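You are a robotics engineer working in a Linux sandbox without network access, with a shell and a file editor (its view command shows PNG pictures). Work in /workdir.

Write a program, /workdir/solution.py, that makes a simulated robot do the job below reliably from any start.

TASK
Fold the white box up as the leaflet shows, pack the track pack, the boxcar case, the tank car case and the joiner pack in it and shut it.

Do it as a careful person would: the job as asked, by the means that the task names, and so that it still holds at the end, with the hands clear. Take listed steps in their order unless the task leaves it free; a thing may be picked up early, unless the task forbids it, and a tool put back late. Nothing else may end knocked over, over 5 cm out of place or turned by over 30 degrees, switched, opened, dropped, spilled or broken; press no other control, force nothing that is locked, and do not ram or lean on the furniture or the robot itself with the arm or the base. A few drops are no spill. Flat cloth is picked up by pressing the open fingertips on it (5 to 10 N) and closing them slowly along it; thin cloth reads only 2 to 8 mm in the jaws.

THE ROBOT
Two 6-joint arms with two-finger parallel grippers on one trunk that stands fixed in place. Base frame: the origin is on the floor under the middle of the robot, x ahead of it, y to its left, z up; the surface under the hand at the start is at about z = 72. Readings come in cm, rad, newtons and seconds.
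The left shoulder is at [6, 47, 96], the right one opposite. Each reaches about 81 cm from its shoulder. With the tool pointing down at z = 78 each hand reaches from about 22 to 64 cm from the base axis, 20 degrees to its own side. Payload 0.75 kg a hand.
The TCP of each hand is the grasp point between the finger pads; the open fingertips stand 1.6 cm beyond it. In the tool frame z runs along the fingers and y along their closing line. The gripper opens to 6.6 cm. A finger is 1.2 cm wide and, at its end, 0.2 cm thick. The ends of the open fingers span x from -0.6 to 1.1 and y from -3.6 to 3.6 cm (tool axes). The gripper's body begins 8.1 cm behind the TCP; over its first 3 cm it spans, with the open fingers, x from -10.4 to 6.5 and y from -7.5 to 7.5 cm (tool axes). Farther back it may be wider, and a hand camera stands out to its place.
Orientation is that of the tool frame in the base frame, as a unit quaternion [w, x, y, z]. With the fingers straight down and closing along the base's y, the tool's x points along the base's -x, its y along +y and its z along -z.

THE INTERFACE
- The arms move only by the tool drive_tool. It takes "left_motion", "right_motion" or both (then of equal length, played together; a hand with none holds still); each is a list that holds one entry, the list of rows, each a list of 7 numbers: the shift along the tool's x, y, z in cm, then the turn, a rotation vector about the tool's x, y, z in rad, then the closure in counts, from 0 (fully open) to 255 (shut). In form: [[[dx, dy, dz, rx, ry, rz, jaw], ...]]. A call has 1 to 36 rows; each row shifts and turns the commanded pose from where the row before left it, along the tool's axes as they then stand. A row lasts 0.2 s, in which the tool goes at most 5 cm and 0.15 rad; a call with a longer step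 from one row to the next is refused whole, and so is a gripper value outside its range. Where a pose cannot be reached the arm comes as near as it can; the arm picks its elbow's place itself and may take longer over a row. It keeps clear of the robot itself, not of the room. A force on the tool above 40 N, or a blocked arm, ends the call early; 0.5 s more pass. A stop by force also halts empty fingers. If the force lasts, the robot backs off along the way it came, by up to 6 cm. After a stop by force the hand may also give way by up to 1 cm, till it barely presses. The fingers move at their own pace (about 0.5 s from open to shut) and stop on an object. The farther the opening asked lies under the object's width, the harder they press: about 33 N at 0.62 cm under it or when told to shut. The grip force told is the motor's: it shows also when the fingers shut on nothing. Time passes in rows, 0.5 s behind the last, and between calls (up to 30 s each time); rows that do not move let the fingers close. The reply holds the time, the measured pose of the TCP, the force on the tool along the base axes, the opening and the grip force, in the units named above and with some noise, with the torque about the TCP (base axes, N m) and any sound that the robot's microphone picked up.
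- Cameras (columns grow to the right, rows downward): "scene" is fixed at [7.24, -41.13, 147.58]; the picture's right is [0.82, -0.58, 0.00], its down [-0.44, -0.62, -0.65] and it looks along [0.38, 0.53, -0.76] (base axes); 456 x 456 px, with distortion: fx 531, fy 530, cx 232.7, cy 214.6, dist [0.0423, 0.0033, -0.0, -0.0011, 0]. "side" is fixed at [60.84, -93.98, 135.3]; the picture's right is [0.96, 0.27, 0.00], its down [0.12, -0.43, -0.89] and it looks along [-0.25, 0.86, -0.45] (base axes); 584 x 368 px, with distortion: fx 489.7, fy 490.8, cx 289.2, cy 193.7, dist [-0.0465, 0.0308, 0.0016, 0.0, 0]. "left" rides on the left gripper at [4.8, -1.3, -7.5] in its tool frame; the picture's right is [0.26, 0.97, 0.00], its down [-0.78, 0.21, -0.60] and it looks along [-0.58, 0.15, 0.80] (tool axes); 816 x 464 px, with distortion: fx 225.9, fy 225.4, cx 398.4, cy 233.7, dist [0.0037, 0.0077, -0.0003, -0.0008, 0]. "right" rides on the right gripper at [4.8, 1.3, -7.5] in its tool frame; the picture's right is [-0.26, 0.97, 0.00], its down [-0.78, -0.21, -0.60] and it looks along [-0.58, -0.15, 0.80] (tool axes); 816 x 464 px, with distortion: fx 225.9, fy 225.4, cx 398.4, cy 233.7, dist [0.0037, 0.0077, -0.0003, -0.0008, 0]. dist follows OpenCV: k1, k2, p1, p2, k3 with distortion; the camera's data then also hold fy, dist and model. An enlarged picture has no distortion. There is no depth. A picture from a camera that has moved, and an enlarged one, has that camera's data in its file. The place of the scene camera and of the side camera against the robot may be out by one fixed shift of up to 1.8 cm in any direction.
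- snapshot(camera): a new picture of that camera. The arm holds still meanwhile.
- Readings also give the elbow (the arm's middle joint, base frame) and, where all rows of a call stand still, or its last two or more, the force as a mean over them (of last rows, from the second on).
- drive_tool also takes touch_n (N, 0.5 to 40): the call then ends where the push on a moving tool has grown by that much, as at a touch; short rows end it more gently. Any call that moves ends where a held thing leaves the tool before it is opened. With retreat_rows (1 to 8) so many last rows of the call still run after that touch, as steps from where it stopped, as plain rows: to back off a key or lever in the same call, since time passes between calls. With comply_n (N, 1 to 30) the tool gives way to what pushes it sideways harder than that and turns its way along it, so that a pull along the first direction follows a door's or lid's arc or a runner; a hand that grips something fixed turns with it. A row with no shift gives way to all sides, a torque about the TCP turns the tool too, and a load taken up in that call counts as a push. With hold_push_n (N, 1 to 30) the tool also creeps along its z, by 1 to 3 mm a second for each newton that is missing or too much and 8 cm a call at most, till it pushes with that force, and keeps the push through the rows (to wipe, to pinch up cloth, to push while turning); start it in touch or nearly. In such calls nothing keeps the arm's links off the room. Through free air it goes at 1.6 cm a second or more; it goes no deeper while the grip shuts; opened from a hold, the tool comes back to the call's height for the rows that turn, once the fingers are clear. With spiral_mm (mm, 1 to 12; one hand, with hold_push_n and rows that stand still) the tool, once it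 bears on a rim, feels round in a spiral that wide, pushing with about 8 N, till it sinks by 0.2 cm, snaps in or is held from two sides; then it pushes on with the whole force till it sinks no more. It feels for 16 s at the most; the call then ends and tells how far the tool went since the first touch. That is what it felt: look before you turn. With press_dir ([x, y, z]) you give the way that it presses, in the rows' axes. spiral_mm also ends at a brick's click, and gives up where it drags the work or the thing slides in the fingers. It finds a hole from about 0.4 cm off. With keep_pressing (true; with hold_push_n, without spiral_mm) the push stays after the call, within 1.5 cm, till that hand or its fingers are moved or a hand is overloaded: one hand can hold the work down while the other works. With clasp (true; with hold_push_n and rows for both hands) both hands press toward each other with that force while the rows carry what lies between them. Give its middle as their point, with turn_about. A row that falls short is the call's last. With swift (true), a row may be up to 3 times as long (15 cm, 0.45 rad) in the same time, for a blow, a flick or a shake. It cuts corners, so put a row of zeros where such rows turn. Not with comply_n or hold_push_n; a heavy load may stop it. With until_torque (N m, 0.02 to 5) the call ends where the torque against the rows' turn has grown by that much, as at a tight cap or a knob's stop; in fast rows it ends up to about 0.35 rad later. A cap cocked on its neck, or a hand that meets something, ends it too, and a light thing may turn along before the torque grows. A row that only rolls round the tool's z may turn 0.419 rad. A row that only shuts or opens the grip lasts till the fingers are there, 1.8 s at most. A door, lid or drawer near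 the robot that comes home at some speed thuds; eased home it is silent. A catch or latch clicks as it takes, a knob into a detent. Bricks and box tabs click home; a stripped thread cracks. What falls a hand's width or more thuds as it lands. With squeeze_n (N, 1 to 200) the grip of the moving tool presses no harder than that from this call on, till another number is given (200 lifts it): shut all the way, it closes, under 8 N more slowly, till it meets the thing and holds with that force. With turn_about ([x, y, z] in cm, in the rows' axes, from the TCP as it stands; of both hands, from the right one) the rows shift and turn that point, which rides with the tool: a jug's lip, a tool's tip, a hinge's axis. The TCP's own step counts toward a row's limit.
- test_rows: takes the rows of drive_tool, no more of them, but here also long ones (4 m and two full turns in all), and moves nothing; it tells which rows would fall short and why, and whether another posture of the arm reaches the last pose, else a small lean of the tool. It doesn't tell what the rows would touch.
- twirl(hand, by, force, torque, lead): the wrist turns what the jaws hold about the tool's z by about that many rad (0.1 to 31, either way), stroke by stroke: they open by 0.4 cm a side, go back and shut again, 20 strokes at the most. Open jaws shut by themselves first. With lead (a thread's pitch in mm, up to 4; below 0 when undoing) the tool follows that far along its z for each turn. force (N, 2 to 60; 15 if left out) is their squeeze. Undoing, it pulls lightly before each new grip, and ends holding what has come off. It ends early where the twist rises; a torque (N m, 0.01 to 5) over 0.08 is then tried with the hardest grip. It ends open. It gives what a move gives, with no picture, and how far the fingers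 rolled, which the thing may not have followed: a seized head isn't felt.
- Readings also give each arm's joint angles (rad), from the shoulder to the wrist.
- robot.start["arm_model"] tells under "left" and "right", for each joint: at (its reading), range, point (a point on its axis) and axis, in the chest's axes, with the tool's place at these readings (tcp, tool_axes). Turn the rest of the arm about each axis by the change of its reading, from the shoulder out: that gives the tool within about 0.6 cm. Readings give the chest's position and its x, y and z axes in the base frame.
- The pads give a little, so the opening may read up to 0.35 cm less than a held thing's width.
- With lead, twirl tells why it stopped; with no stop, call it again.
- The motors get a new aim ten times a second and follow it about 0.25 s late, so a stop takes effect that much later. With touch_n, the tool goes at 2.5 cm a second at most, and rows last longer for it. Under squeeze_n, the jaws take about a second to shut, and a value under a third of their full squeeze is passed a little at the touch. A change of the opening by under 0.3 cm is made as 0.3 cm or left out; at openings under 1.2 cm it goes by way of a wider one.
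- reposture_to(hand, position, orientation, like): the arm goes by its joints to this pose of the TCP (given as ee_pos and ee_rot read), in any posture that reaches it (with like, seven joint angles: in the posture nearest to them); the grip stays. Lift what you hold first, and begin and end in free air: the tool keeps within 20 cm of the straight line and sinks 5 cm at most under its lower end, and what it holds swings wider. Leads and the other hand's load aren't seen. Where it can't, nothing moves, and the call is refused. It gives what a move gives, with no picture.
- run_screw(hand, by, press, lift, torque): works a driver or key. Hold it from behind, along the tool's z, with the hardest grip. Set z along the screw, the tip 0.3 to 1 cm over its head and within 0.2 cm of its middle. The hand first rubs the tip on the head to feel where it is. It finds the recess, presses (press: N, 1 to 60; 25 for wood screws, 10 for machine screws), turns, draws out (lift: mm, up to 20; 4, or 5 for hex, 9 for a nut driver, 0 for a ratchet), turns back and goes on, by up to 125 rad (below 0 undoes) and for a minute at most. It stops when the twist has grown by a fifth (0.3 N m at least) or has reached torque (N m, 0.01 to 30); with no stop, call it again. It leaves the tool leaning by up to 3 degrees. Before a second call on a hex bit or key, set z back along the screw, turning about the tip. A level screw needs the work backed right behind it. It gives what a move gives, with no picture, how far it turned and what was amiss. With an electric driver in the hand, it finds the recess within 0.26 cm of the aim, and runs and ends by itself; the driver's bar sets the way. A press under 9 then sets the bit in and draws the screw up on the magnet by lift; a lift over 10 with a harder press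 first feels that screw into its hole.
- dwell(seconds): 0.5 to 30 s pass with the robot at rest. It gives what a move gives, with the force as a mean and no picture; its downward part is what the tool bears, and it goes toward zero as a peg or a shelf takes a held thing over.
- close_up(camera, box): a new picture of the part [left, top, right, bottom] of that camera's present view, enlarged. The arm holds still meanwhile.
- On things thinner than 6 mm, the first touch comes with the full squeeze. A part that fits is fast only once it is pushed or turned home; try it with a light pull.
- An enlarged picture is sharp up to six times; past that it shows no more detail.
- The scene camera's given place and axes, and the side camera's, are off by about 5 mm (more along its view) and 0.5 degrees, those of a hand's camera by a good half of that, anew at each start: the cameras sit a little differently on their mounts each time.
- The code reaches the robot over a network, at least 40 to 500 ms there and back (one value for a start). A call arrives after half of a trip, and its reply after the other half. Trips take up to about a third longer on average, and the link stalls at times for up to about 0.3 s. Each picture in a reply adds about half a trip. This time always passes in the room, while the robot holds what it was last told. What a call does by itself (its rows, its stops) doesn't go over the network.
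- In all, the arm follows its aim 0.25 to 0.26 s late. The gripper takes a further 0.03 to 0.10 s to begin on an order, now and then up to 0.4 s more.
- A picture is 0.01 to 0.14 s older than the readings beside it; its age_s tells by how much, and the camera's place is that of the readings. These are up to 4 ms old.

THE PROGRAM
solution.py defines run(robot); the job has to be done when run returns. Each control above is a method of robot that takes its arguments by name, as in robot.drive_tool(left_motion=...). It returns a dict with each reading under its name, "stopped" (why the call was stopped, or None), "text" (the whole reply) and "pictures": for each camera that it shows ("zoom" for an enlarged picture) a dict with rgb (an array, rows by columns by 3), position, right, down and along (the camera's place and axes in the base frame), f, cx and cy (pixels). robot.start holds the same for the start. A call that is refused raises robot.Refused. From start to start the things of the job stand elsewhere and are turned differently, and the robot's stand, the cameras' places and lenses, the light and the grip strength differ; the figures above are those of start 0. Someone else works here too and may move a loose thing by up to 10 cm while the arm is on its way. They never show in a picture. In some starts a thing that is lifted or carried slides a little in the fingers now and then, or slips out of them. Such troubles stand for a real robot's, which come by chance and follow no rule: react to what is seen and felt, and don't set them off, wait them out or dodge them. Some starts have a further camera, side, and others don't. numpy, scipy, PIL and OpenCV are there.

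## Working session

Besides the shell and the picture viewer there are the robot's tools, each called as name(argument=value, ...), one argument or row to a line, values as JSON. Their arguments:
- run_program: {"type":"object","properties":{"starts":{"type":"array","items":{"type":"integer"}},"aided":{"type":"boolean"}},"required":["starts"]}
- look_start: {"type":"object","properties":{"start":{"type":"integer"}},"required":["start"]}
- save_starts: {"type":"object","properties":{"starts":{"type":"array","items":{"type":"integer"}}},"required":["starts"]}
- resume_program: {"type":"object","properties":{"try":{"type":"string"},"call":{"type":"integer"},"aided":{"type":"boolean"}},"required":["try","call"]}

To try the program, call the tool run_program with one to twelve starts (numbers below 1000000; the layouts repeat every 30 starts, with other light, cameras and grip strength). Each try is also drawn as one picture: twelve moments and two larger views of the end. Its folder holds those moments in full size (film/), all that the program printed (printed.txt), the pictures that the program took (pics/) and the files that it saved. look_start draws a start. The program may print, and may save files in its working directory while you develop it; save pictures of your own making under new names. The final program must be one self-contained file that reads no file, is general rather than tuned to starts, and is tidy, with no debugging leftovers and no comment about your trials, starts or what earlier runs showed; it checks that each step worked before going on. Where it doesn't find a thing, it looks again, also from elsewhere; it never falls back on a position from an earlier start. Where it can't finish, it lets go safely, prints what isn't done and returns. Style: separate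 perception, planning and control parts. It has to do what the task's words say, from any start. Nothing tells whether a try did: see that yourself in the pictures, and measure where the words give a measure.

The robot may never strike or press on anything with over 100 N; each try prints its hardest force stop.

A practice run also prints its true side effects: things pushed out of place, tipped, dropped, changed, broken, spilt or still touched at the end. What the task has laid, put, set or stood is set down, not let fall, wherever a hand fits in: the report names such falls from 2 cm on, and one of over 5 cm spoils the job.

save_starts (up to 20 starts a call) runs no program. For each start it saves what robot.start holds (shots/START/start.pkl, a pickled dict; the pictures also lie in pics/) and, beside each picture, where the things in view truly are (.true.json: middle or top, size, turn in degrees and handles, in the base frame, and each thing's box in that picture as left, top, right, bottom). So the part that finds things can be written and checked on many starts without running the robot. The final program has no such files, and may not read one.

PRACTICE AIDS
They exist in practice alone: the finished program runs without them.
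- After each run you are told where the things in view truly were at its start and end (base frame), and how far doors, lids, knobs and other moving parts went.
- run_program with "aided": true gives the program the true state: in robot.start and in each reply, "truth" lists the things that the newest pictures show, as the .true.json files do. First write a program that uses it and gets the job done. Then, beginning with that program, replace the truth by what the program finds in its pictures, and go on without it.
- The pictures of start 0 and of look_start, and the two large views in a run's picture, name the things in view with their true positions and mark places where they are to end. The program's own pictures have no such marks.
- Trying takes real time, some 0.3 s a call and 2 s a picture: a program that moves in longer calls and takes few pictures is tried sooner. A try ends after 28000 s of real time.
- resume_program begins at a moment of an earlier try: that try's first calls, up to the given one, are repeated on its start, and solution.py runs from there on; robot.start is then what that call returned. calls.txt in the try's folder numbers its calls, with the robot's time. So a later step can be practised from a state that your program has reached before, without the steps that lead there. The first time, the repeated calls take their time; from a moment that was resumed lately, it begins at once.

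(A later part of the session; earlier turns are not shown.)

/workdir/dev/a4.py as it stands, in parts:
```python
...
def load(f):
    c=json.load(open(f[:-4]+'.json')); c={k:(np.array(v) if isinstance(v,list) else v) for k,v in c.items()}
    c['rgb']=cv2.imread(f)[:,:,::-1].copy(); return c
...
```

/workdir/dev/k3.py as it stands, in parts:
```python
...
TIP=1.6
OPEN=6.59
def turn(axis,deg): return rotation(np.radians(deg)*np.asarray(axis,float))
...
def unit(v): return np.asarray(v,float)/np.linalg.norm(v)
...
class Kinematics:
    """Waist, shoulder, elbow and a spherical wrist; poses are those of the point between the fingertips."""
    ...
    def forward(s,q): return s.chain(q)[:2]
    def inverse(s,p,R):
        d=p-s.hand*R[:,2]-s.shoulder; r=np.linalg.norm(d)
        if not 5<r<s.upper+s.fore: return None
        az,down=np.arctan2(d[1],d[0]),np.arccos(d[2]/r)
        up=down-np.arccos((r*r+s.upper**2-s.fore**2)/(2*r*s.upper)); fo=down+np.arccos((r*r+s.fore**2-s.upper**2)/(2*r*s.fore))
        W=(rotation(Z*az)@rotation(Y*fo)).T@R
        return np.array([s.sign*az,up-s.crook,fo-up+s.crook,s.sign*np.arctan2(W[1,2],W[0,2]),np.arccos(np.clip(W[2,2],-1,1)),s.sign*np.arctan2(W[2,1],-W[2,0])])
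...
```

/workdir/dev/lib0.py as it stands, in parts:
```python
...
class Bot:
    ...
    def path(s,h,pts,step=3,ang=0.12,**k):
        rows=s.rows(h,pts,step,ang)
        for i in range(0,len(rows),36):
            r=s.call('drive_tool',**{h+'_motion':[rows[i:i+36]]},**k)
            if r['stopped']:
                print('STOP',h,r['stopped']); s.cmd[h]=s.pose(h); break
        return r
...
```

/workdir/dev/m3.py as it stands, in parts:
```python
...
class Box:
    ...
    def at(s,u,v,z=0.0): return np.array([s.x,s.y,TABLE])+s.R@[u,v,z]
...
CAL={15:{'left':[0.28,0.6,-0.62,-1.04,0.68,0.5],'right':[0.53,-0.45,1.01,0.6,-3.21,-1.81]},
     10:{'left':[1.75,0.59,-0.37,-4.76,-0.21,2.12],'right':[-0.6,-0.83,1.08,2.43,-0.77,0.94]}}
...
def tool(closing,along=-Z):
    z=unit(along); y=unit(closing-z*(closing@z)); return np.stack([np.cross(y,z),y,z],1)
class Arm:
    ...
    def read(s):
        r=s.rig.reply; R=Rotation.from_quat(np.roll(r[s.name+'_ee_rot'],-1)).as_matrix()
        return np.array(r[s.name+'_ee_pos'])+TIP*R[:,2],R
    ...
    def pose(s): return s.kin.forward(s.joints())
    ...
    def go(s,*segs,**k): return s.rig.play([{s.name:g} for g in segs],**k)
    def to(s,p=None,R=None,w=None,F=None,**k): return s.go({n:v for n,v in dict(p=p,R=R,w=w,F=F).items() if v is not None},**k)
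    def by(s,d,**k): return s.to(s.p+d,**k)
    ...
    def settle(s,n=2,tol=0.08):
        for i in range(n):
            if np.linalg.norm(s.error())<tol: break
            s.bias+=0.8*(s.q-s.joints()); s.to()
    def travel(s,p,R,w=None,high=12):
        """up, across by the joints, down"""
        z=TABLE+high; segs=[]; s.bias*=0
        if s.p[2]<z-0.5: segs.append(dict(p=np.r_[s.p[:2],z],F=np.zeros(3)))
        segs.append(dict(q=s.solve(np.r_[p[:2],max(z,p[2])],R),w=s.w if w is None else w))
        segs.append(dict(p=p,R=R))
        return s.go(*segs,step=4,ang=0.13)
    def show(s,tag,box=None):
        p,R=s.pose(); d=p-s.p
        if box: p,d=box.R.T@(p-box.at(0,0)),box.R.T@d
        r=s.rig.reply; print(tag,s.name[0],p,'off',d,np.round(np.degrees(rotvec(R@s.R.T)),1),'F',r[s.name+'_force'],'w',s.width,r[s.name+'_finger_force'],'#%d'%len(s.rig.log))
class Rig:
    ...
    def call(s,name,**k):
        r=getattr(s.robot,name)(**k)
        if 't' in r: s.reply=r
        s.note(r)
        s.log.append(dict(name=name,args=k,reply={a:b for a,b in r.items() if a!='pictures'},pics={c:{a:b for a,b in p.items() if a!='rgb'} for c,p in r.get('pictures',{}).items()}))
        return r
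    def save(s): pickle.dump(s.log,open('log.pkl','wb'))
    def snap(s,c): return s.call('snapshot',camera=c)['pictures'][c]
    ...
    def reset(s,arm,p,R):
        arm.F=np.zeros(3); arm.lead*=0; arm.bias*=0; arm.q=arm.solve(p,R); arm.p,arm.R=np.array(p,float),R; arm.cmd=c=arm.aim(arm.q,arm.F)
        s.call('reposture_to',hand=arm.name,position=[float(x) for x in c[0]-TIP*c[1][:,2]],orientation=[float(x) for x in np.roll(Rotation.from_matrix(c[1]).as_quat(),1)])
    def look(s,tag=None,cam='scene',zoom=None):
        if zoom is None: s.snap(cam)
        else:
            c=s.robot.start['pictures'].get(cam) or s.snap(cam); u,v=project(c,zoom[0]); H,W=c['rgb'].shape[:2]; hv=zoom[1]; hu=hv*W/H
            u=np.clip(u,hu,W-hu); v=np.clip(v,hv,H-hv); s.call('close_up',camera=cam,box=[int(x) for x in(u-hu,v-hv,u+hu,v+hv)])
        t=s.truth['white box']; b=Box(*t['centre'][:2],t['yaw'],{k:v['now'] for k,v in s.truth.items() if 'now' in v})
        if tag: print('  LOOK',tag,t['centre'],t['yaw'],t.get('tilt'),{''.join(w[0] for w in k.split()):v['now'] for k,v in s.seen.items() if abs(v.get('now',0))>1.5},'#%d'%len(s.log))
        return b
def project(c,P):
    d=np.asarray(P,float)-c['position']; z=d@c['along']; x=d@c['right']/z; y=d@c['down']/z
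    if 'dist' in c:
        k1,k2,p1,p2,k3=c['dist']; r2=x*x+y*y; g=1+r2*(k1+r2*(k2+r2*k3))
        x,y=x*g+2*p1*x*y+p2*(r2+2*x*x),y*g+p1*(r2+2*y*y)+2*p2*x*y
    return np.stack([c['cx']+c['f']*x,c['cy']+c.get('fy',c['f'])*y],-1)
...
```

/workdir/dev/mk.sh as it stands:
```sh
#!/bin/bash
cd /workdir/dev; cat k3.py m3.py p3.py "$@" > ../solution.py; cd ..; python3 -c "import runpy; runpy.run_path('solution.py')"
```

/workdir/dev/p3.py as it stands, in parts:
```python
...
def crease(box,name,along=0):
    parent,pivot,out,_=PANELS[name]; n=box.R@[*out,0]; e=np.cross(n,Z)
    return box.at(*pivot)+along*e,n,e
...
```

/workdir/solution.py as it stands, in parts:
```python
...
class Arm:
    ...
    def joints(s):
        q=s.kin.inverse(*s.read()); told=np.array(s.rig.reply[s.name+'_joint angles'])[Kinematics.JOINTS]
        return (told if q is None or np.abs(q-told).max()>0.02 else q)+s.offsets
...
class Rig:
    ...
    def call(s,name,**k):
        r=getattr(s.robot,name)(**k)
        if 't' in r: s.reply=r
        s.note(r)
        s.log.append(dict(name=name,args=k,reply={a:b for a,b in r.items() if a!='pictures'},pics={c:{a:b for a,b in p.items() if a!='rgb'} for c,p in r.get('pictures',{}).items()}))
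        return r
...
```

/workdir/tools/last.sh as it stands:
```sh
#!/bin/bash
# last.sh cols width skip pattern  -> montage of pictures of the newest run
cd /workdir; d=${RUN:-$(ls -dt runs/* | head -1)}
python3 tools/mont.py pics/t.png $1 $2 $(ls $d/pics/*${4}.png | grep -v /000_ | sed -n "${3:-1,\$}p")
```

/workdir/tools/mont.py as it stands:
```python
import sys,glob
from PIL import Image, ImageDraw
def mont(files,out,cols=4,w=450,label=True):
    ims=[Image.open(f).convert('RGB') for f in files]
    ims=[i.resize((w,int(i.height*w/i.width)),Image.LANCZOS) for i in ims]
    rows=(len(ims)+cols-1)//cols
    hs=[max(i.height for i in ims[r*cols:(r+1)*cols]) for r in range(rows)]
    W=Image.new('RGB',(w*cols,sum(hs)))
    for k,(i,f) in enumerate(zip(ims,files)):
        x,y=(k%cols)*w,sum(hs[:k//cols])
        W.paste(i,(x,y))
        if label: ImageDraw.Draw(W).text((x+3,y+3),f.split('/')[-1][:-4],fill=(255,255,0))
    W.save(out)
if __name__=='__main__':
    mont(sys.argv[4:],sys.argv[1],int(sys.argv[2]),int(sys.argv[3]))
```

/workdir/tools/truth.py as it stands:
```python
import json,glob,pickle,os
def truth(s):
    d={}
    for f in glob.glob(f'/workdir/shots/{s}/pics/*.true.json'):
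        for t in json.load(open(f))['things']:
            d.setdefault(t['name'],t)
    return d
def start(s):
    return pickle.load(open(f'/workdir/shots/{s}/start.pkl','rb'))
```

```bash
cd /workdir && cat > tools/rd.py <<'E'
import sys
exec(open('/workdir/dev/k3.py').read()); exec(open('/workdir/dev/m3.py').read())
sys.path.insert(0,'/workdir/tools')
from truth import start
def dump(run,idx,h='left',lay=15):
    L=pickle.load(open(f'/workdir/runs/{run}/log.pkl','rb')); K=Kinematics(start(15)['arm_model'][h],np.array([0,0,96.])); dq=np.radians(CAL[lay][h]); box=None
    for i,l in enumerate(L,1):
        r=l['reply']
        for t in r.get('truth') or []:
            if t['name']=='white box': box=Box(*t['centre'][:2],t['yaw'])
        if i not in idx or 't' not in r: continue
        R=Rotation.from_quat(np.roll(r[h+'_ee_rot'],-1)).as_matrix(); q=K.inverse(np.array(r[h+'_ee_pos'])+TIP*R[:,2],R); p,R=K.forward(q+dq)
        z=box.R.T@R[:,2]
        print(i,box.R.T@(p-box.at(0,0)),'lean u %.1f v %.1f'%tuple(np.degrees(-z[:2])),'F',box.R.T@r[h+'_force'],'T',box.R.T@r[h+'_torque'],'w',r[h+'_grip_width'],r[h+'_finger_force'])
if __name__=='__main__': dump(sys.argv[1],eval(sys.argv[2]),*sys.argv[3:4])
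E
python3 tools/rd.py 029_start15 "[*range(4,10),*range(13,18),*range(43,49),*range(88,93),*range(103,108)]"; grep -c . runs/029_start15/calls.txt
```

```text
4 [-0.02 -0.17  1.55] lean u 0.1 v 0.1 F [-1.29  0.17  1.4 ] T [-0.07 -0.07 -0.01] w 6.6 0.1
5 [-0.   -0.08  1.53] lean u 0.1 v -0.0 F [ 0.05 -2.67  3.4 ] T [0.02 0.02 0.01] w 6.6 0.0
6 [-0.2   0.36  0.05] lean u 0.4 v -0.8 F [-5.85  9.52 21.8 ] T [ 0.08 -0.68  0.09] w 6.55 0.1
7 [-0.15  1.34  0.06] lean u 0.8 v 0.4 F [ 1.27 -7.07  5.9 ] T [-0.02 -0.25 -0.02] w 6.58 0.1
8 [-0.07  1.48  0.04] lean u 0.2 v -0.2 F [ 0.95 -4.19  5.3 ] T [-0.04 -0.04 -0.1 ] w 6.58 0.1
9 [0.33 1.69 1.99] lean u 0.1 v -0.6 F [ 1.79 -3.14 -4.1 ] T [-0.06 -0.07 -0.09] w 6.6 0.2
13 [11.89 -0.35  1.31] lean u -0.2 v 0.5 F [ 0.01 -0.41  3.  ] T [ 0.02  0.14 -0.06] w 6.3 0.1
14 [11.84 -0.07  1.17] lean u -0.2 v -0.1 F [-1.36  0.8   2.  ] T [-0.1  -0.04 -0.06] w 6.3 0.0
15 [11.42  0.38 -0.17] lean u 0.9 v -0.7 F [-3.19  2.31 30.6 ] T [ 0.28  1.15 -0.2 ] w 6.35 2.6
16 [11.24  0.39 -0.17] lean u 1.3 v -0.8 F [-9.9   6.81 32.1 ] T [ 0.02  0.72 -0.19] w 5.93 17.4
17 [10.95  0.35  0.35] lean u -10.0 v -0.6 F [ 1.09 -2.58 19.5 ] T [ 0.21  0.56 -0.06] w 4.46 0.1
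43 [11.76 -0.29  1.33] lean u -0.1 v 0.5 F [ 1.53 -1.96  2.5 ] T [-0.03  0.06 -0.07] w 6.22 0.0
44 [11.68  0.09  1.05] lean u 0.3 v -0.3 F [-3.88  3.38  3.2 ] T [-0.08 -0.05 -0.03] w 6.22 0.0
45 [11.44  0.44 -0.17] lean u 1.0 v -0.9 F [-8.41  6.59 28.2 ] T [ 0.01  0.85 -0.19] w 6.26 1.6
46 [11.26  0.45 -0.18] lean u 1.2 v -0.9 F [-5.93  4.33 30.2 ] T [ 0.22  0.97 -0.19] w 5.9 18.1
47 [11.63  0.34  0.4 ] lean u -10.4 v -0.4 F [ 5.49 -3.01 18.2 ] T [ 0.16  0.66 -0.23] w 4.92 18.8
88 [-11.73   0.02   1.17] lean u -0.3 v 0.1 F [-0.45  0.72  2.4 ] T [-0.06 -0.1   0.01] w 6.24 0.1
89 [-11.87  -0.04   1.13] lean u 0.1 v 0.3 F [ 1.04 -1.27  2.2 ] T [0.07 0.   0.05] w 6.24 0.0
90 [-12.09   0.46   0.05] lean u 0.6 v -0.9 F [-5.73  9.84 34.  ] T [ 0.3  -0.9   0.24] w 6.19 0.0
91 [-11.38   0.26   0.02] lean u 0.1 v -0.6 F [-1.59  8.41 30.6 ] T [ 0.28 -0.13 -0.07] w 4.66 8.6
92 [-11.16   0.31   0.45] lean u 10.9 v -0.3 F [-4.12 11.41 28.2 ] T [ 0.19 -0.68  0.12] w 4.31 0.0
103 [-11.59  -0.2    1.25] lean u -0.7 v 0.3 F [ 1.26 -1.21  2.2 ] T [ 0.01 -0.04  0.  ] w 6.29 0.0
104 [-12.     0.03   1.16] lean u 0.4 v -0.1 F [-1.22  0.49  2.4 ] T [-0.06 -0.06  0.04] w 6.29 0.1
105 [-12.21   0.44   0.05] lean u 0.7 v -0.7 F [-1.66  2.13 27.2 ] T [ 0.39 -0.66  0.16] w 6.25 0.0
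106 [-11.72   0.5    0.02] lean u 0.3 v -0.6 F [ 0.15  2.43 25.8 ] T [ 0.31 -0.61 -0.02] w 5.3 17.4
107 [-11.23   0.5    0.46] lean u 11.2 v -0.1 F [-1.89  9.16 23.6 ] T [ 0.2  -0.57  0.04] w 4.3 0.0
161
```

```bash
cd /workdir
cat > dev/e19.py <<'E'
def peek(rig,cam,P,half):
    c=rig.snap(cam); u,v=project(c,P); H,W=c['rgb'].shape[:2]; hu=half*W/H
    u=np.clip(u,hu,W-hu); v=np.clip(v,half,H-half); rig.call('close_up',camera=cam,box=[int(x) for x in(u-hu,v-half,u+hu,v+half)])
def run(robot):
    rig=Rig(robot,CAL[15]); a=rig.left
    try:
        box=rig.look('start'); C,n,e=crease(box,'right side',5); V=box.R[:,1]
        z=unit(V-0.3*Z); R=tool(np.cross(z,-Z),z)
        T=box.at(12.5,-13,4.0)
        rig.reset(rig.right,T+12*Z,R); rig.right.to(T); rig.right.settle()
        cam=rig.snap('right'); print(cam['position'])
        for lean,N,sq,d in((1,10,10,0.9),(3,10,10,0.9)):
            box=rig.look(); C,n,e=crease(box,'right side',5)
            R=turn(e,-lean)@tool(n); p=C+n*(3.3-d)
            a.travel(p+1.2*Z,R,OPEN,high=7); a.settle()
            def see(tag):
                a.show(tag,box); c=rig.snap('right'); dq=rig.right.pose()[1]@rig.right.read()[1].T
                P=C+n*2.3+0.5*Z; P=rig.right.read()[0]+dq.T@(P-rig.right.pose()[0])
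                peek(rig,'right',P,34); print('   wall',rig.seen.get('right side',{}).get('now'))
            a.to(p,F=-N*Z,step=0.5); see('pressed'); a.w=4.3; a.to(squeeze_n=sq); see('squeezed')
            pivot=p-n*a.width/2; pose=lambda t: dict(p=pivot+turn(e,t)@(p-pivot),R=turn(e,t)@R)
            for t in(3,6,10,14,18,22):
                a.go(pose(t)); see('roll %d'%t)
            a.to(F=0*Z); a.by(0.3*Z,w=OPEN); a.by(6*Z)
    except Trouble as e: print(e)
    finally: rig.save()
E
dev/mk.sh e19.py
```

```text
(no output)
```

run_program(
  starts=[15],
  aided=true,
)

```text
start 15: the program ran to its end; ended at 3 s after 2 calls; force stops 0; side effects: none; picture: runs/030_start15/film.png
truly, at the start (base frame, cm): white box middle [36.1, 13.2, 72.1], turned 12.0 degrees; track pack middle [42.5, -18.4, 73.5], turned -91.0 degrees; white box inside top [36.1, 13.4, 72.2], turned 12.0 degrees; boxcar case middle [28.5, -17.6, 73.6], turned -90.0 degrees; tank car case middle [35.5, -18.0, 73.6], turned -97.0 degrees; joiner pack middle [49.4, -18.8, 73.6], turned -99.0 degrees; packing board middle [39.0, -18.2, 72.3], turned -93.0 degrees; white box front wall middle [38.4, 2.4, 72.1], turned to -0.0 degrees (shut 90.0, open 0.0); white box left side middle [24.6, 10.9, 72.1], turned to -0.0 degrees (shut 90.0, open 0.0); white box wall top middle [38.9, -0.4, 72.1], turned to -0.0 degrees (shut 90.0, open 0.0); white box left front ear middle [26.9, 0.0, 72.1], turned to -0.0 degrees (shut 90.0, open 0.0); white box back wall middle [33.8, 24.1, 72.1], turned to -0.0 degrees (shut 90.0, open 0.0); white box right side middle [47.6, 15.6, 72.1], turned to -0.0 degrees (shut 90.0, open 0.0); white box inner wall middle [39.5, -3.1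, 72.1], turned to 0.0 degrees (shut 90.0, open 0.0); white box left back ear middle [22.4, 21.6, 72.1], turned to 0.0 degrees (shut 90.0, open 0.0); white box right front ear middle [49.8, 4.7, 72.1], turned to -0.0 degrees (shut 90.0, open 0.0)
truly, at the end (base frame, cm): white box middle [36.1, 13.2, 72.1], turned 12.0 degrees; track pack middle [42.5, -18.4, 73.5], turned -91.0 degrees; white box inside top [36.1, 13.4, 72.2], turned 12.0 degrees; boxcar case middle [28.5, -17.6, 73.6], turned -90.0 degrees; tank car case middle [35.5, -18.0, 73.6], turned -97.0 degrees; joiner pack middle [49.4, -18.8, 73.6], turned -99.0 degrees; white box right front ear middle [49.8, 4.7, 72.1], turned to -0.0 degrees (shut 90.0, open 0.0); white box wall top middle [38.9, -0.4, 72.1], turned to -0.0 degrees (shut 90.0, open 0.0); white box inner wall middle [39.5, -3.1, 72.1], turned to 0.0 degrees (shut 90.0, open 0.0); white box front wall middle [38.4, 2.4, 72.1], turned to -0.0 degrees (shut 90.0, open 0.0); swap meet box leaflet middle [71.4, 6.0, 85.3], turned -92.0 degrees; white box right side middle [47.6, 15.6, 72.1], turned to -0.0 degrees (shut 90.0, open 0.0); packing board middle [39.0, -18.2, 72.3], turned -93.0 degrees; white box left front ear middle [26.9, 0.0, 72.1], turned to -0.0 degrees (shut 90.0, open 0.0); white box left side middle [24.6, 10.9, 72.1], turned to -0.0 degrees (shut 90.0, open 0.0); white box right back ear middle [45.3, 26.4, 72.1], turned to 0.0 degrees (shut 90.0, open 0.0)
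truly, parts that move: white box front wall turns from 90 (shut) to 0 (open) degrees: -0 at the start, -0 to -0 on the way, -0 at the end; white box left side turns from 90 (shut) to 0 (open) degrees: -0 at the start, -0 to -0 on the way, -0 at the end; white box wall top turns from 90 (shut) to 0 (open) degrees: -0 at the start, -0 to -0 on the way, -0 at the end; white box left front ear turns from 90 (shut) to 0 (open) degrees: -0 at the start, -0 to -0 on the way, -0 at the end; white box back wall turns from 90 (shut) to 0 (open) degrees: -0 at the start, -0 to -0 on the way, -0 at the end; white box right side turns from 90 (shut) to 0 (open) degrees: -0 at the start, -0 to -0 on the way, -0 at the end; white box inner wall turns from 90 (shut) to 0 (open) degrees: 0 at the start, 0 to 0 on the way, 0 at the end; white box left back ear turns from 90 (shut) to 0 (open) degrees: 0 at the start, 0 to 0 on the way, 0 at the end
  LOOK start [36.1, 13.2, 72.1] 12.0 0 {} #1
right hand cannot reach [51.03  3.08 82.  ] [ 0.54  1.23  0.76  1.42  1.15 -1.91]
```

```bash
cd /workdir && cat > tools/mock.py <<'E'
"""dry run of solution.py: perfect arms, constant truth"""
import sys,runpy,copy,numpy as np,os
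sys.path.insert(0,'/workdir/tools')
from truth import start,truth
from scipy.spatial.transform import Rotation as Ro
ns={}; exec(open('/workdir/dev/k3.py').read(),ns)
class Refused(Exception): pass
class Mock:
    Refused=Refused
    def __init__(s,n,over=None):
        s.start=start(n); s.T=list(truth(n).values())
        for t in s.T:
            t.update((over or {}).get(t['name'].replace('white box ',''),{}))
        s.start['truth']=s.T; s.r={k:v for k,v in s.start.items() if k not in('pictures','arm_model')}; s.r['text']=''
        s.K={h:ns['Kinematics'](s.start['arm_model'][h],np.array([0,0,96.])) for h in('left','right')}
    def put(s,h,p,R):
        q=s.K[h].inverse(p+1.6*R[:,2],R)
        if q is None: print('MOCK: out of reach',h,p); return
        s.r[h+'_ee_pos']=list(p); s.r[h+'_ee_rot']=list(np.roll(Ro.from_matrix(R).as_quat(),1)); s.r[h+'_joint angles']=[q[0],q[1],0,*q[2:]]
    def drive_tool(s,**k):
        for h in('left','right'):
            for row in k.get(h+'_motion',[[]])[0]:
                if np.linalg.norm(row[:3])>5 or (np.linalg.norm(row[3:6])>0.15): raise Refused('step %s'%row)
                p=np.array(s.r[h+'_ee_pos']); R=Ro.from_quat(np.roll(s.r[h+'_ee_rot'],-1)).as_matrix()
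                s.put(h,p+R@row[:3],R@Ro.from_rotvec(row[3:6]).as_matrix()); s.r[h+'_grip_width']=round(6.59*(1-row[6]/255),2)
        s.r['t']+=0.5+0.2*max(len(k.get(h+'_motion',[[]])[0]) for h in('left','right'))
        return dict(s.r)
    def reposture_to(s,hand,position,orientation,**k):
        s.put(hand,np.array(position),Ro.from_quat(np.roll(orientation,-1)).as_matrix()); return dict(s.r)
    def dwell(s,seconds): s.r['t']+=seconds; return dict(s.r)
    def snapshot(s,camera): return dict(pictures={camera:s.start['pictures'][camera]},truth=s.T,text='',stopped=None)
    def close_up(s,camera,box): return dict(pictures={'zoom':s.start['pictures'][camera]},truth=s.T,text='',stopped=None)
if __name__=='__main__':
    os.makedirs('/tmp/mock',exist_ok=True); os.chdir('/tmp/mock')
    m=Mock(int(sys.argv[1]),eval(sys.argv[2]) if len(sys.argv)>2 else None); runpy.run_path('/workdir/solution.py')['run'](m); print('mock time',m.r['t'])
E
sed -i 's/z=unit(V-0.3\*Z)/z=unit(V+0.15*n-0.35*Z)/; s/T=box.at(12.5,-13,4.0)/T=box.at(11,-14,3.6)/' dev/e19.py; dev/mk.sh e19.py; python3 tools/mock.py 15 | head -5
```

```text
  LOOK start [36.1, 13.2, 72.1] 12.0 0 {} #1
[ 37.26 -27.33 107.24]
pressed l [10.66 -3.86 -2.49] off [-0.84  1.14 -2.49] [ 1.9  2.2 -0. ] F [-0.4, -0.2, -0.2] w 6.59 0.0 #11
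   wall -0.0
squeezed l [10.66 -3.86 -2.49] off [-0.84  1.14 -2.49] [ 1.9  2.2 -0. ] F [-0.4, -0.2, -0.2] w 4.3 0.0 #15
```

run_program(
  starts=[15],
  aided=true,
)

```text
start 15: the program ran to its end; ended at 51 s after 84 calls; force stops 0; side effects: none; picture: runs/031_start15/film.png
truly, at the start (base frame, cm): white box middle [36.1, 13.2, 72.1], turned 12.0 degrees; track pack middle [42.5, -18.4, 73.5], turned -91.0 degrees; white box inside top [36.1, 13.4, 72.2], turned 12.0 degrees; boxcar case middle [28.5, -17.6, 73.6], turned -90.0 degrees; tank car case middle [35.5, -18.0, 73.6], turned -97.0 degrees; joiner pack middle [49.4, -18.8, 73.6], turned -99.0 degrees; packing board middle [39.0, -18.2, 72.3], turned -93.0 degrees; white box front wall middle [38.4, 2.4, 72.1], turned to -0.0 degrees (shut 90.0, open 0.0); white box left side middle [24.6, 10.9, 72.1], turned to -0.0 degrees (shut 90.0, open 0.0); white box wall top middle [38.9, -0.4, 72.1], turned to -0.0 degrees (shut 90.0, open 0.0); white box left front ear middle [26.9, 0.0, 72.1], turned to -0.0 degrees (shut 90.0, open 0.0); white box back wall middle [33.8, 24.1, 72.1], turned to -0.0 degrees (shut 90.0, open 0.0); white box right side middle [47.6, 15.6, 72.1], turned to -0.0 degrees (shut 90.0, open 0.0); white box inner wall middle [39.5, -3.1, 72.1], turned to 0.0 degrees (shut 90.0, open 0.0); white box left back ear middle [22.4, 21.6, 72.1], turned to 0.0 degrees (shut 90.0, open 0.0); white box right front ear middle [49.8, 4.7, 72.1], turned to -0.0 degrees (shut 90.0, open 0.0)
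truly, at the end (base frame, cm): white box middle [35.8, 13.1, 72.1], turned 13.0 degrees; track pack middle [42.5, -18.4, 73.5], turned -91.0 degrees; white box inside top [35.8, 13.3, 72.2], turned 13.0 degrees; boxcar case middle [28.5, -17.6, 73.6], turned -90.0 degrees; tank car case middle [35.5, -18.0, 73.6], turned -97.0 degrees; joiner pack middle [49.4, -18.8, 73.6], turned -99.0 degrees; white box right front ear middle [49.7, 4.9, 72.4], turned to 0.0 degrees (shut 90.0, open 0.0); white box right side middle [47.2, 15.8, 72.4], turned to 6.5 degrees (shut 90.0, open 0.0); white box inner wall middle [39.6, -3.1, 72.2], turned to 0.0 degrees (shut 90.0, open 0.0); white box wall top middle [38.9, -0.4, 72.1], turned to 0.0 degrees (shut 90.0, open 0.0); white box front wall middle [38.3, 2.3, 72.1], turned to 0.4 degrees (shut 90.0, open 0.0); white box right back ear middle [44.7, 26.5, 72.4], turned to 0.0 degrees (shut 90.0, open 0.0); packing board middle [39.0, -18.2, 72.3], turned -93.0 degrees; white box back wall middle [33.4, 23.9, 72.1], turned to 0.0 degrees (shut 90.0, open 0.0); swap meet box leaflet middle [71.4, 6.0, 85.3], turned -92.0 degrees; white box left front ear middle [26.9, -0.3, 72.1], turned to 0.0 degrees (shut 90.0, open 0.0)
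truly, parts that move: white box front wall turns from 90 (shut) to 0 (open) degrees: -0 at the start, -0 to 0.4 on the way, 0.4 at the end; white box left side turns from 90 (shut) to 0 (open) degrees: -0 at the start, -0 to -0 on the way, -0 at the end; white box wall top turns from 90 (shut) to 0 (open) degrees: -0 at the start, -0 to -0 on the way, 0 at the end; white box left front ear turns from 90 (shut) to 0 (open) degrees: -0 at the start, -0 to -0 on the way, 0 at the end; white box back wall turns from 90 (shut) to 0 (open) degrees: -0 at the start, -0 to 0.1 on the way, 0 at the end; white box right side turns from 90 (shut) to 0 (open) degrees: -0 at the start, -0 to 24.1 on the way, 6.5 at the end; white box inner wall turns from 90 (shut) to 0 (open) degrees: 0 at the start, 0 to 0 on the way, 0 at the end; white box left back ear turns from 90 (shut) to 0 (open) degrees: 0 at the start, 0 to 0 on the way, 0 at the end
  LOOK start [36.1, 13.2, 72.1] 12.0 0 {} #1
[49.06 -8.62 74.17]
pressed l [11.17 -4.56 -0.14] off [-0.33  0.44 -0.14] [ 0.7  0.8 -0.1] F [-12.0, 9.9, 24.1] w 6.54 0.0 #11
   wall 0.0
squeezed l [11.41 -4.58 -0.15] off [-0.09  0.42 -0.15] [0.4 0.7 0.1] F [2.0, -1.7, 23.3] w 6.06 9.0 #15
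   wall 0.1
roll 3 l [11.4  -4.61  0.02] off [-0.1   0.39 -0.14] [0.2 0.8 0.3] F [7.9, -6.1, 12.8] w 6.06 8.6 #19
   wall 3.6
roll 6 l [11.4  -4.6   0.21] off [-0.08  0.4  -0.11] [0.2 0.9 0.3] F [6.6, -6.0, 14.6] w 6.04 8.4 #23
   wall 7.1
roll 10 l [11.37 -4.63  0.42] off [-0.08  0.37 -0.1 ] [0.1 0.9 0.3] F [5.5, -4.4, 13.9] w 6.02 9.9 #27
   wall 12.0
roll 14 l [11.34 -4.63  0.65] off [-0.07  0.37 -0.09] [-0.2  0.9  0.6] F [6.6, -6.2, 13.7] w 6.0 9.0 #31
   wall 16.3
roll 18 l [11.3  -4.66  0.89] off [-0.05  0.34 -0.05] [-0.1  0.9  0.8] F [8.6, -6.8, 13.5] w 5.88 6.6 #35
   wall 20.8
roll 22 l [11.14 -4.64  0.9 ] off [-0.14  0.36 -0.23] [-0.3  0.9  1.2] F [7.4, -4.6, 11.8] w 4.78 0.1 #39
   wall 4.2
pressed l [11.3  -4.65 -0.05] off [-0.2   0.35 -0.05] [ 0.6  0.4 -0.2] F [-3.9, 3.0, 23.5] w 6.47 0.0 #50
   wall 4.2
squeezed l [12.22 -4.64 -0.11] off [ 0.72  0.36 -0.11] [ 0.1 -0.6  0.2] F [-2.8, 3.6, 17.9] w 4.6 10.7 #54
   wall 3.1
roll 3 l [12.06 -4.52  0.  ] off [ 0.56  0.48 -0.12] [-0.1  0.   1. ] F [12.1, -7.8, 11.5] w 4.58 9.5 #58
   wall 5.5
roll 6 l [11.95 -4.45  0.15] off [ 0.46  0.55 -0.09] [-0.3  0.3  1.2] F [12.3, -7.4, 9.7] w 4.58 9.6 #62
   wall 8.2
roll 10 l [11.88 -4.45  0.36] off [ 0.41  0.55 -0.04] [-0.3  0.2  1.2] F [10.1, -6.8, 10.6] w 4.58 9.0 #66
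   wall 12.1
roll 14 l [11.84 -4.47  0.56] off [0.41 0.53 0.01] [-0.2  0.3  1.1] F [9.6, -7.2, 11.8] w 4.58 9.0 #70
   wall 16.0
roll 18 l [11.79 -4.45  0.73] off [0.4  0.55 0.02] [-0.4  0.3  1.1] F [9.5, -5.8, 13.1] w 4.58 8.9 #74
   wall 19.9
roll 22 l [11.72 -4.46  0.92] off [0.39 0.54 0.06] [-0.3  0.8  1.3] F [7.9, -5.8, 11.7] w 4.58 9.1 #78
   wall 23.4
```

```bash
cd /workdir && tools/last.sh 4 400 1,16 zoom; cut -c1-150 $(ls -dt runs/* | head -1)/printed.txt | head -20
```

```text
  LOOK start [36.1, 13.2, 72.1] 12.0 0 {} #1
[49.06 -8.62 74.17]
pressed l [11.17 -4.56 -0.14] off [-0.33  0.44 -0.14] [ 0.7  0.8 -0.1] F [-12.0, 9.9, 24.1] w 6.54 0.0 #11
   wall 0.0
squeezed l [11.41 -4.58 -0.15] off [-0.09  0.42 -0.15] [0.4 0.7 0.1] F [2.0, -1.7, 23.3] w 6.06 9.0 #15
   wall 0.1
roll 3 l [11.4  -4.61  0.02] off [-0.1   0.39 -0.14] [0.2 0.8 0.3] F [7.9, -6.1, 12.8] w 6.06 8.6 #19
   wall 3.6
roll 6 l [11.4  -4.6   0.21] off [-0.08  0.4  -0.11] [0.2 0.9 0.3] F [6.6, -6.0, 14.6] w 6.04 8.4 #23
   wall 7.1
roll 10 l [11.37 -4.63  0.42] off [-0.08  0.37 -0.1 ] [0.1 0.9 0.3] F [5.5, -4.4, 13.9] w 6.02 9.9 #27
   wall 12.0
roll 14 l [11.34 -4.63  0.65] off [-0.07  0.37 -0.09] [-0.2  0.9  0.6] F [6.6, -6.2, 13.7] w 6.0 9.0 #31
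   wall 16.3
roll 18 l [11.3  -4.66  0.89] off [-0.05  0.34 -0.05] [-0.1  0.9  0.8] F [8.6, -6.8, 13.5] w 5.88 6.6 #35
   wall 20.8
roll 22 l [11.14 -4.64  0.9 ] off [-0.14  0.36 -0.23] [-0.3  0.9  1.2] F [7.4, -4.6, 11.8] w 4.78 0.1 #39
   wall 4.2
pressed l [11.3  -4.65 -0.05] off [-0.2   0.35 -0.05] [ 0.6  0.4 -0.2] F [-3.9, 3.0, 23.5] w 6.47 0.0 #50
   wall 4.2
```

View /workdir/pics/t.png

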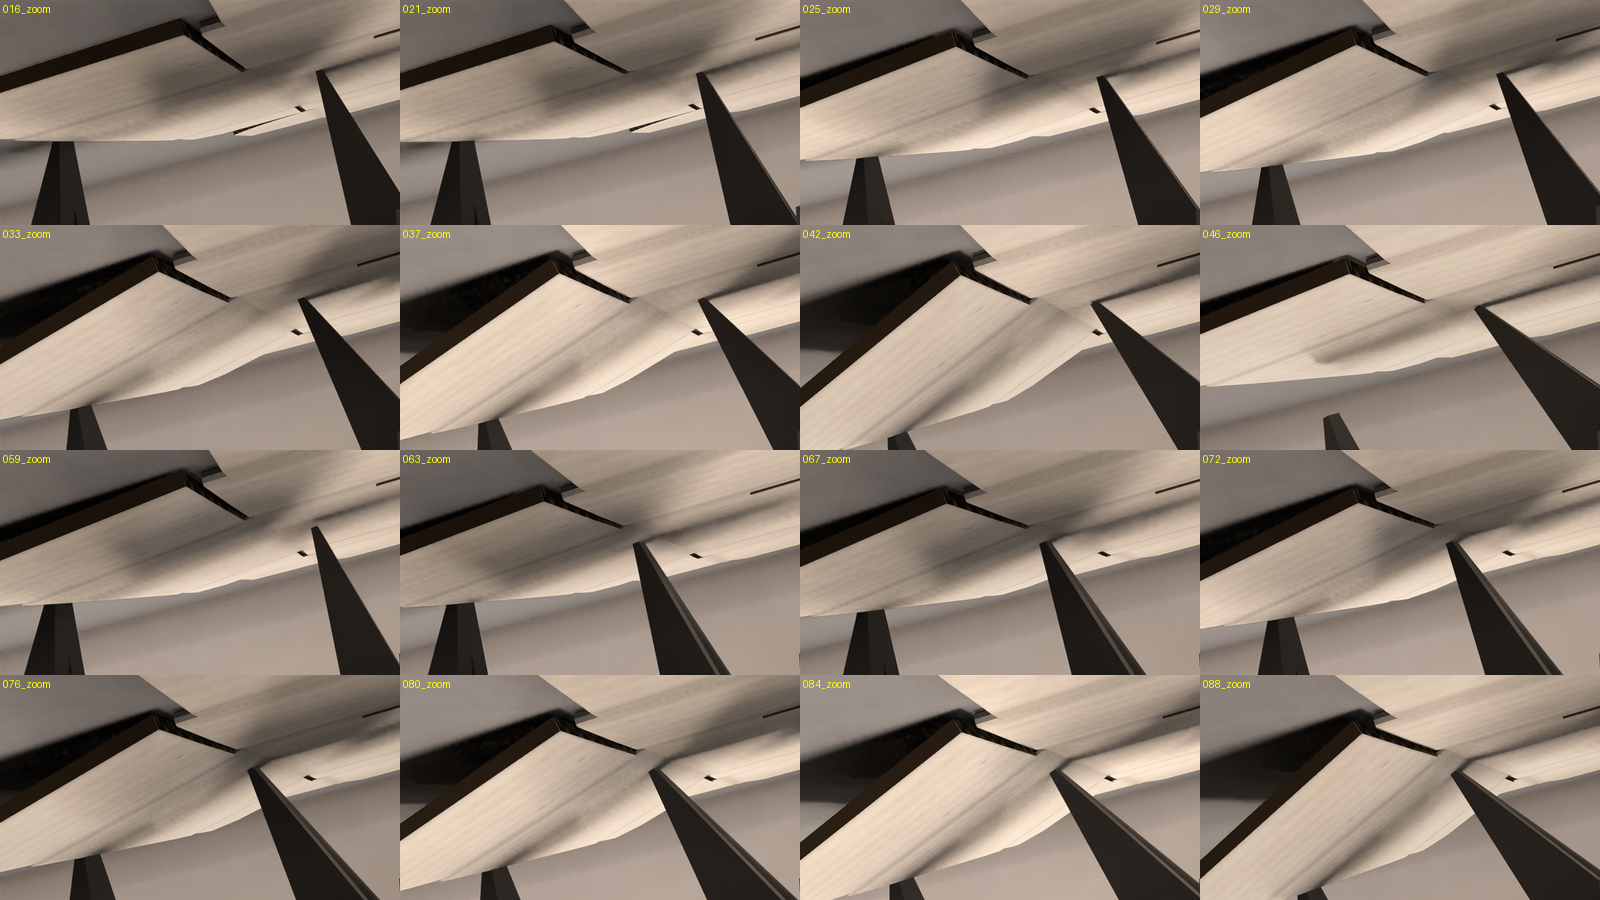

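```bash
cd /workdir && python3 - <<'E'
import sys; sys.path.insert(0,'tools')
from truth import *
import cv2,numpy as np
for k,t in truth(15).items():
    if 'white' in k: print({a:b for a,b in t.items() if a not in('box','name')},k)
ims=[cv2.imread(f'runs/031_start15/pics/{n}_zoom.png') for n in('021','042','063','088')]
ims=[cv2.resize(i[::-1,::-1][200:440,100:560],None,fx=1.7,fy=1.7,interpolation=cv2.INTER_CUBIC) for i in ims]
cv2.imwrite('pics/t.png',np.vstack([np.hstack(ims[:2]),np.hstack(ims[2:])]))
E
```

```text
{'centre': [36.1, 13.2, 72.1], 'size': [18.2, 16.9, 0.2], 'yaw': 12.0, 'tilt': 0, 'foot_top_z': [72.0, 72.2]} white box
{'top': [36.1, 13.4, 72.2], 'size': [15.6, 13.6], 'yaw': 12.0} white box inside
{'centre': [38.4, 2.4, 72.1], 'moves': 'turns', 'axis': [-0.98, -0.2, 0.0], 'pivot': [37.8, 5.0, 72.1], 'now': -0.0, 'shut_open': [90.0, 0.0]} white box front wall
{'centre': [24.6, 10.9, 72.1], 'moves': 'turns', 'axis': [-0.2, 0.98, 0.0], 'pivot': [27.2, 11.4, 72.1], 'now': -0.0, 'shut_open': [90.0, 0.0]} white box left side
{'centre': [38.9, -0.4, 72.1], 'moves': 'turns', 'axis': [-0.98, -0.2, 0.0], 'pivot': [38.9, -0.1, 72.1], 'now': -0.0, 'shut_open': [90.0, 0.0]} white box wall top
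{'centre': [26.9, 0.0, 72.1], 'handles': [[28.4, -2.1, 72.1]], 'moves': 'turns', 'axis': [-0.98, -0.2, 0.0], 'pivot': [26.3, 2.8, 72.1], 'now': -0.0, 'shut_open': [90.0, 0.0]} white box left front ear
{'centre': [33.8, 24.1, 72.1], 'moves': 'turns', 'axis': [0.98, 0.2, 0.0], 'pivot': [34.4, 21.5, 72.1], 'now': -0.0, 'shut_open': [90.0, 0.0]} white box back wall
{'centre': [47.6, 15.6, 72.1], 'moves': 'turns', 'axis': [0.2, -0.98, 0.0], 'pivot': [45.0, 15.1, 72.1], 'now': -0.0, 'shut_open': [90.0, 0.0]} white box right side
{'centre': [39.5, -3.1, 72.1], 'handles': [[39.9, -4.9, 72.1]], 'moves': 'turns', 'axis': [-0.98, -0.2, 0.0], 'pivot': [39.0, -0.6, 72.1], 'now': 0.0, 'shut_open': [90.0, 0.0]} white box inner wall
{'centre': [22.4, 21.6, 72.1], 'handles': [[23.0, 23.9, 72.1]], 'moves': 'turns', 'axis': [0.98, 0.2, 0.0], 'pivot': [22.9, 18.9, 72.1], 'now': 0.0, 'shut_open': [90.0, 0.0]} white box left back ear
{'centre': [49.8, 4.7, 72.1], 'handles': [[49.8, 2.4, 72.1]], 'moves': 'turns', 'axis': [-0.98, -0.2, 0.0], 'pivot': [49.3, 7.6, 72.1], 'now': -0.0, 'shut_open': [90.0, 0.0]} white box right front ear
```

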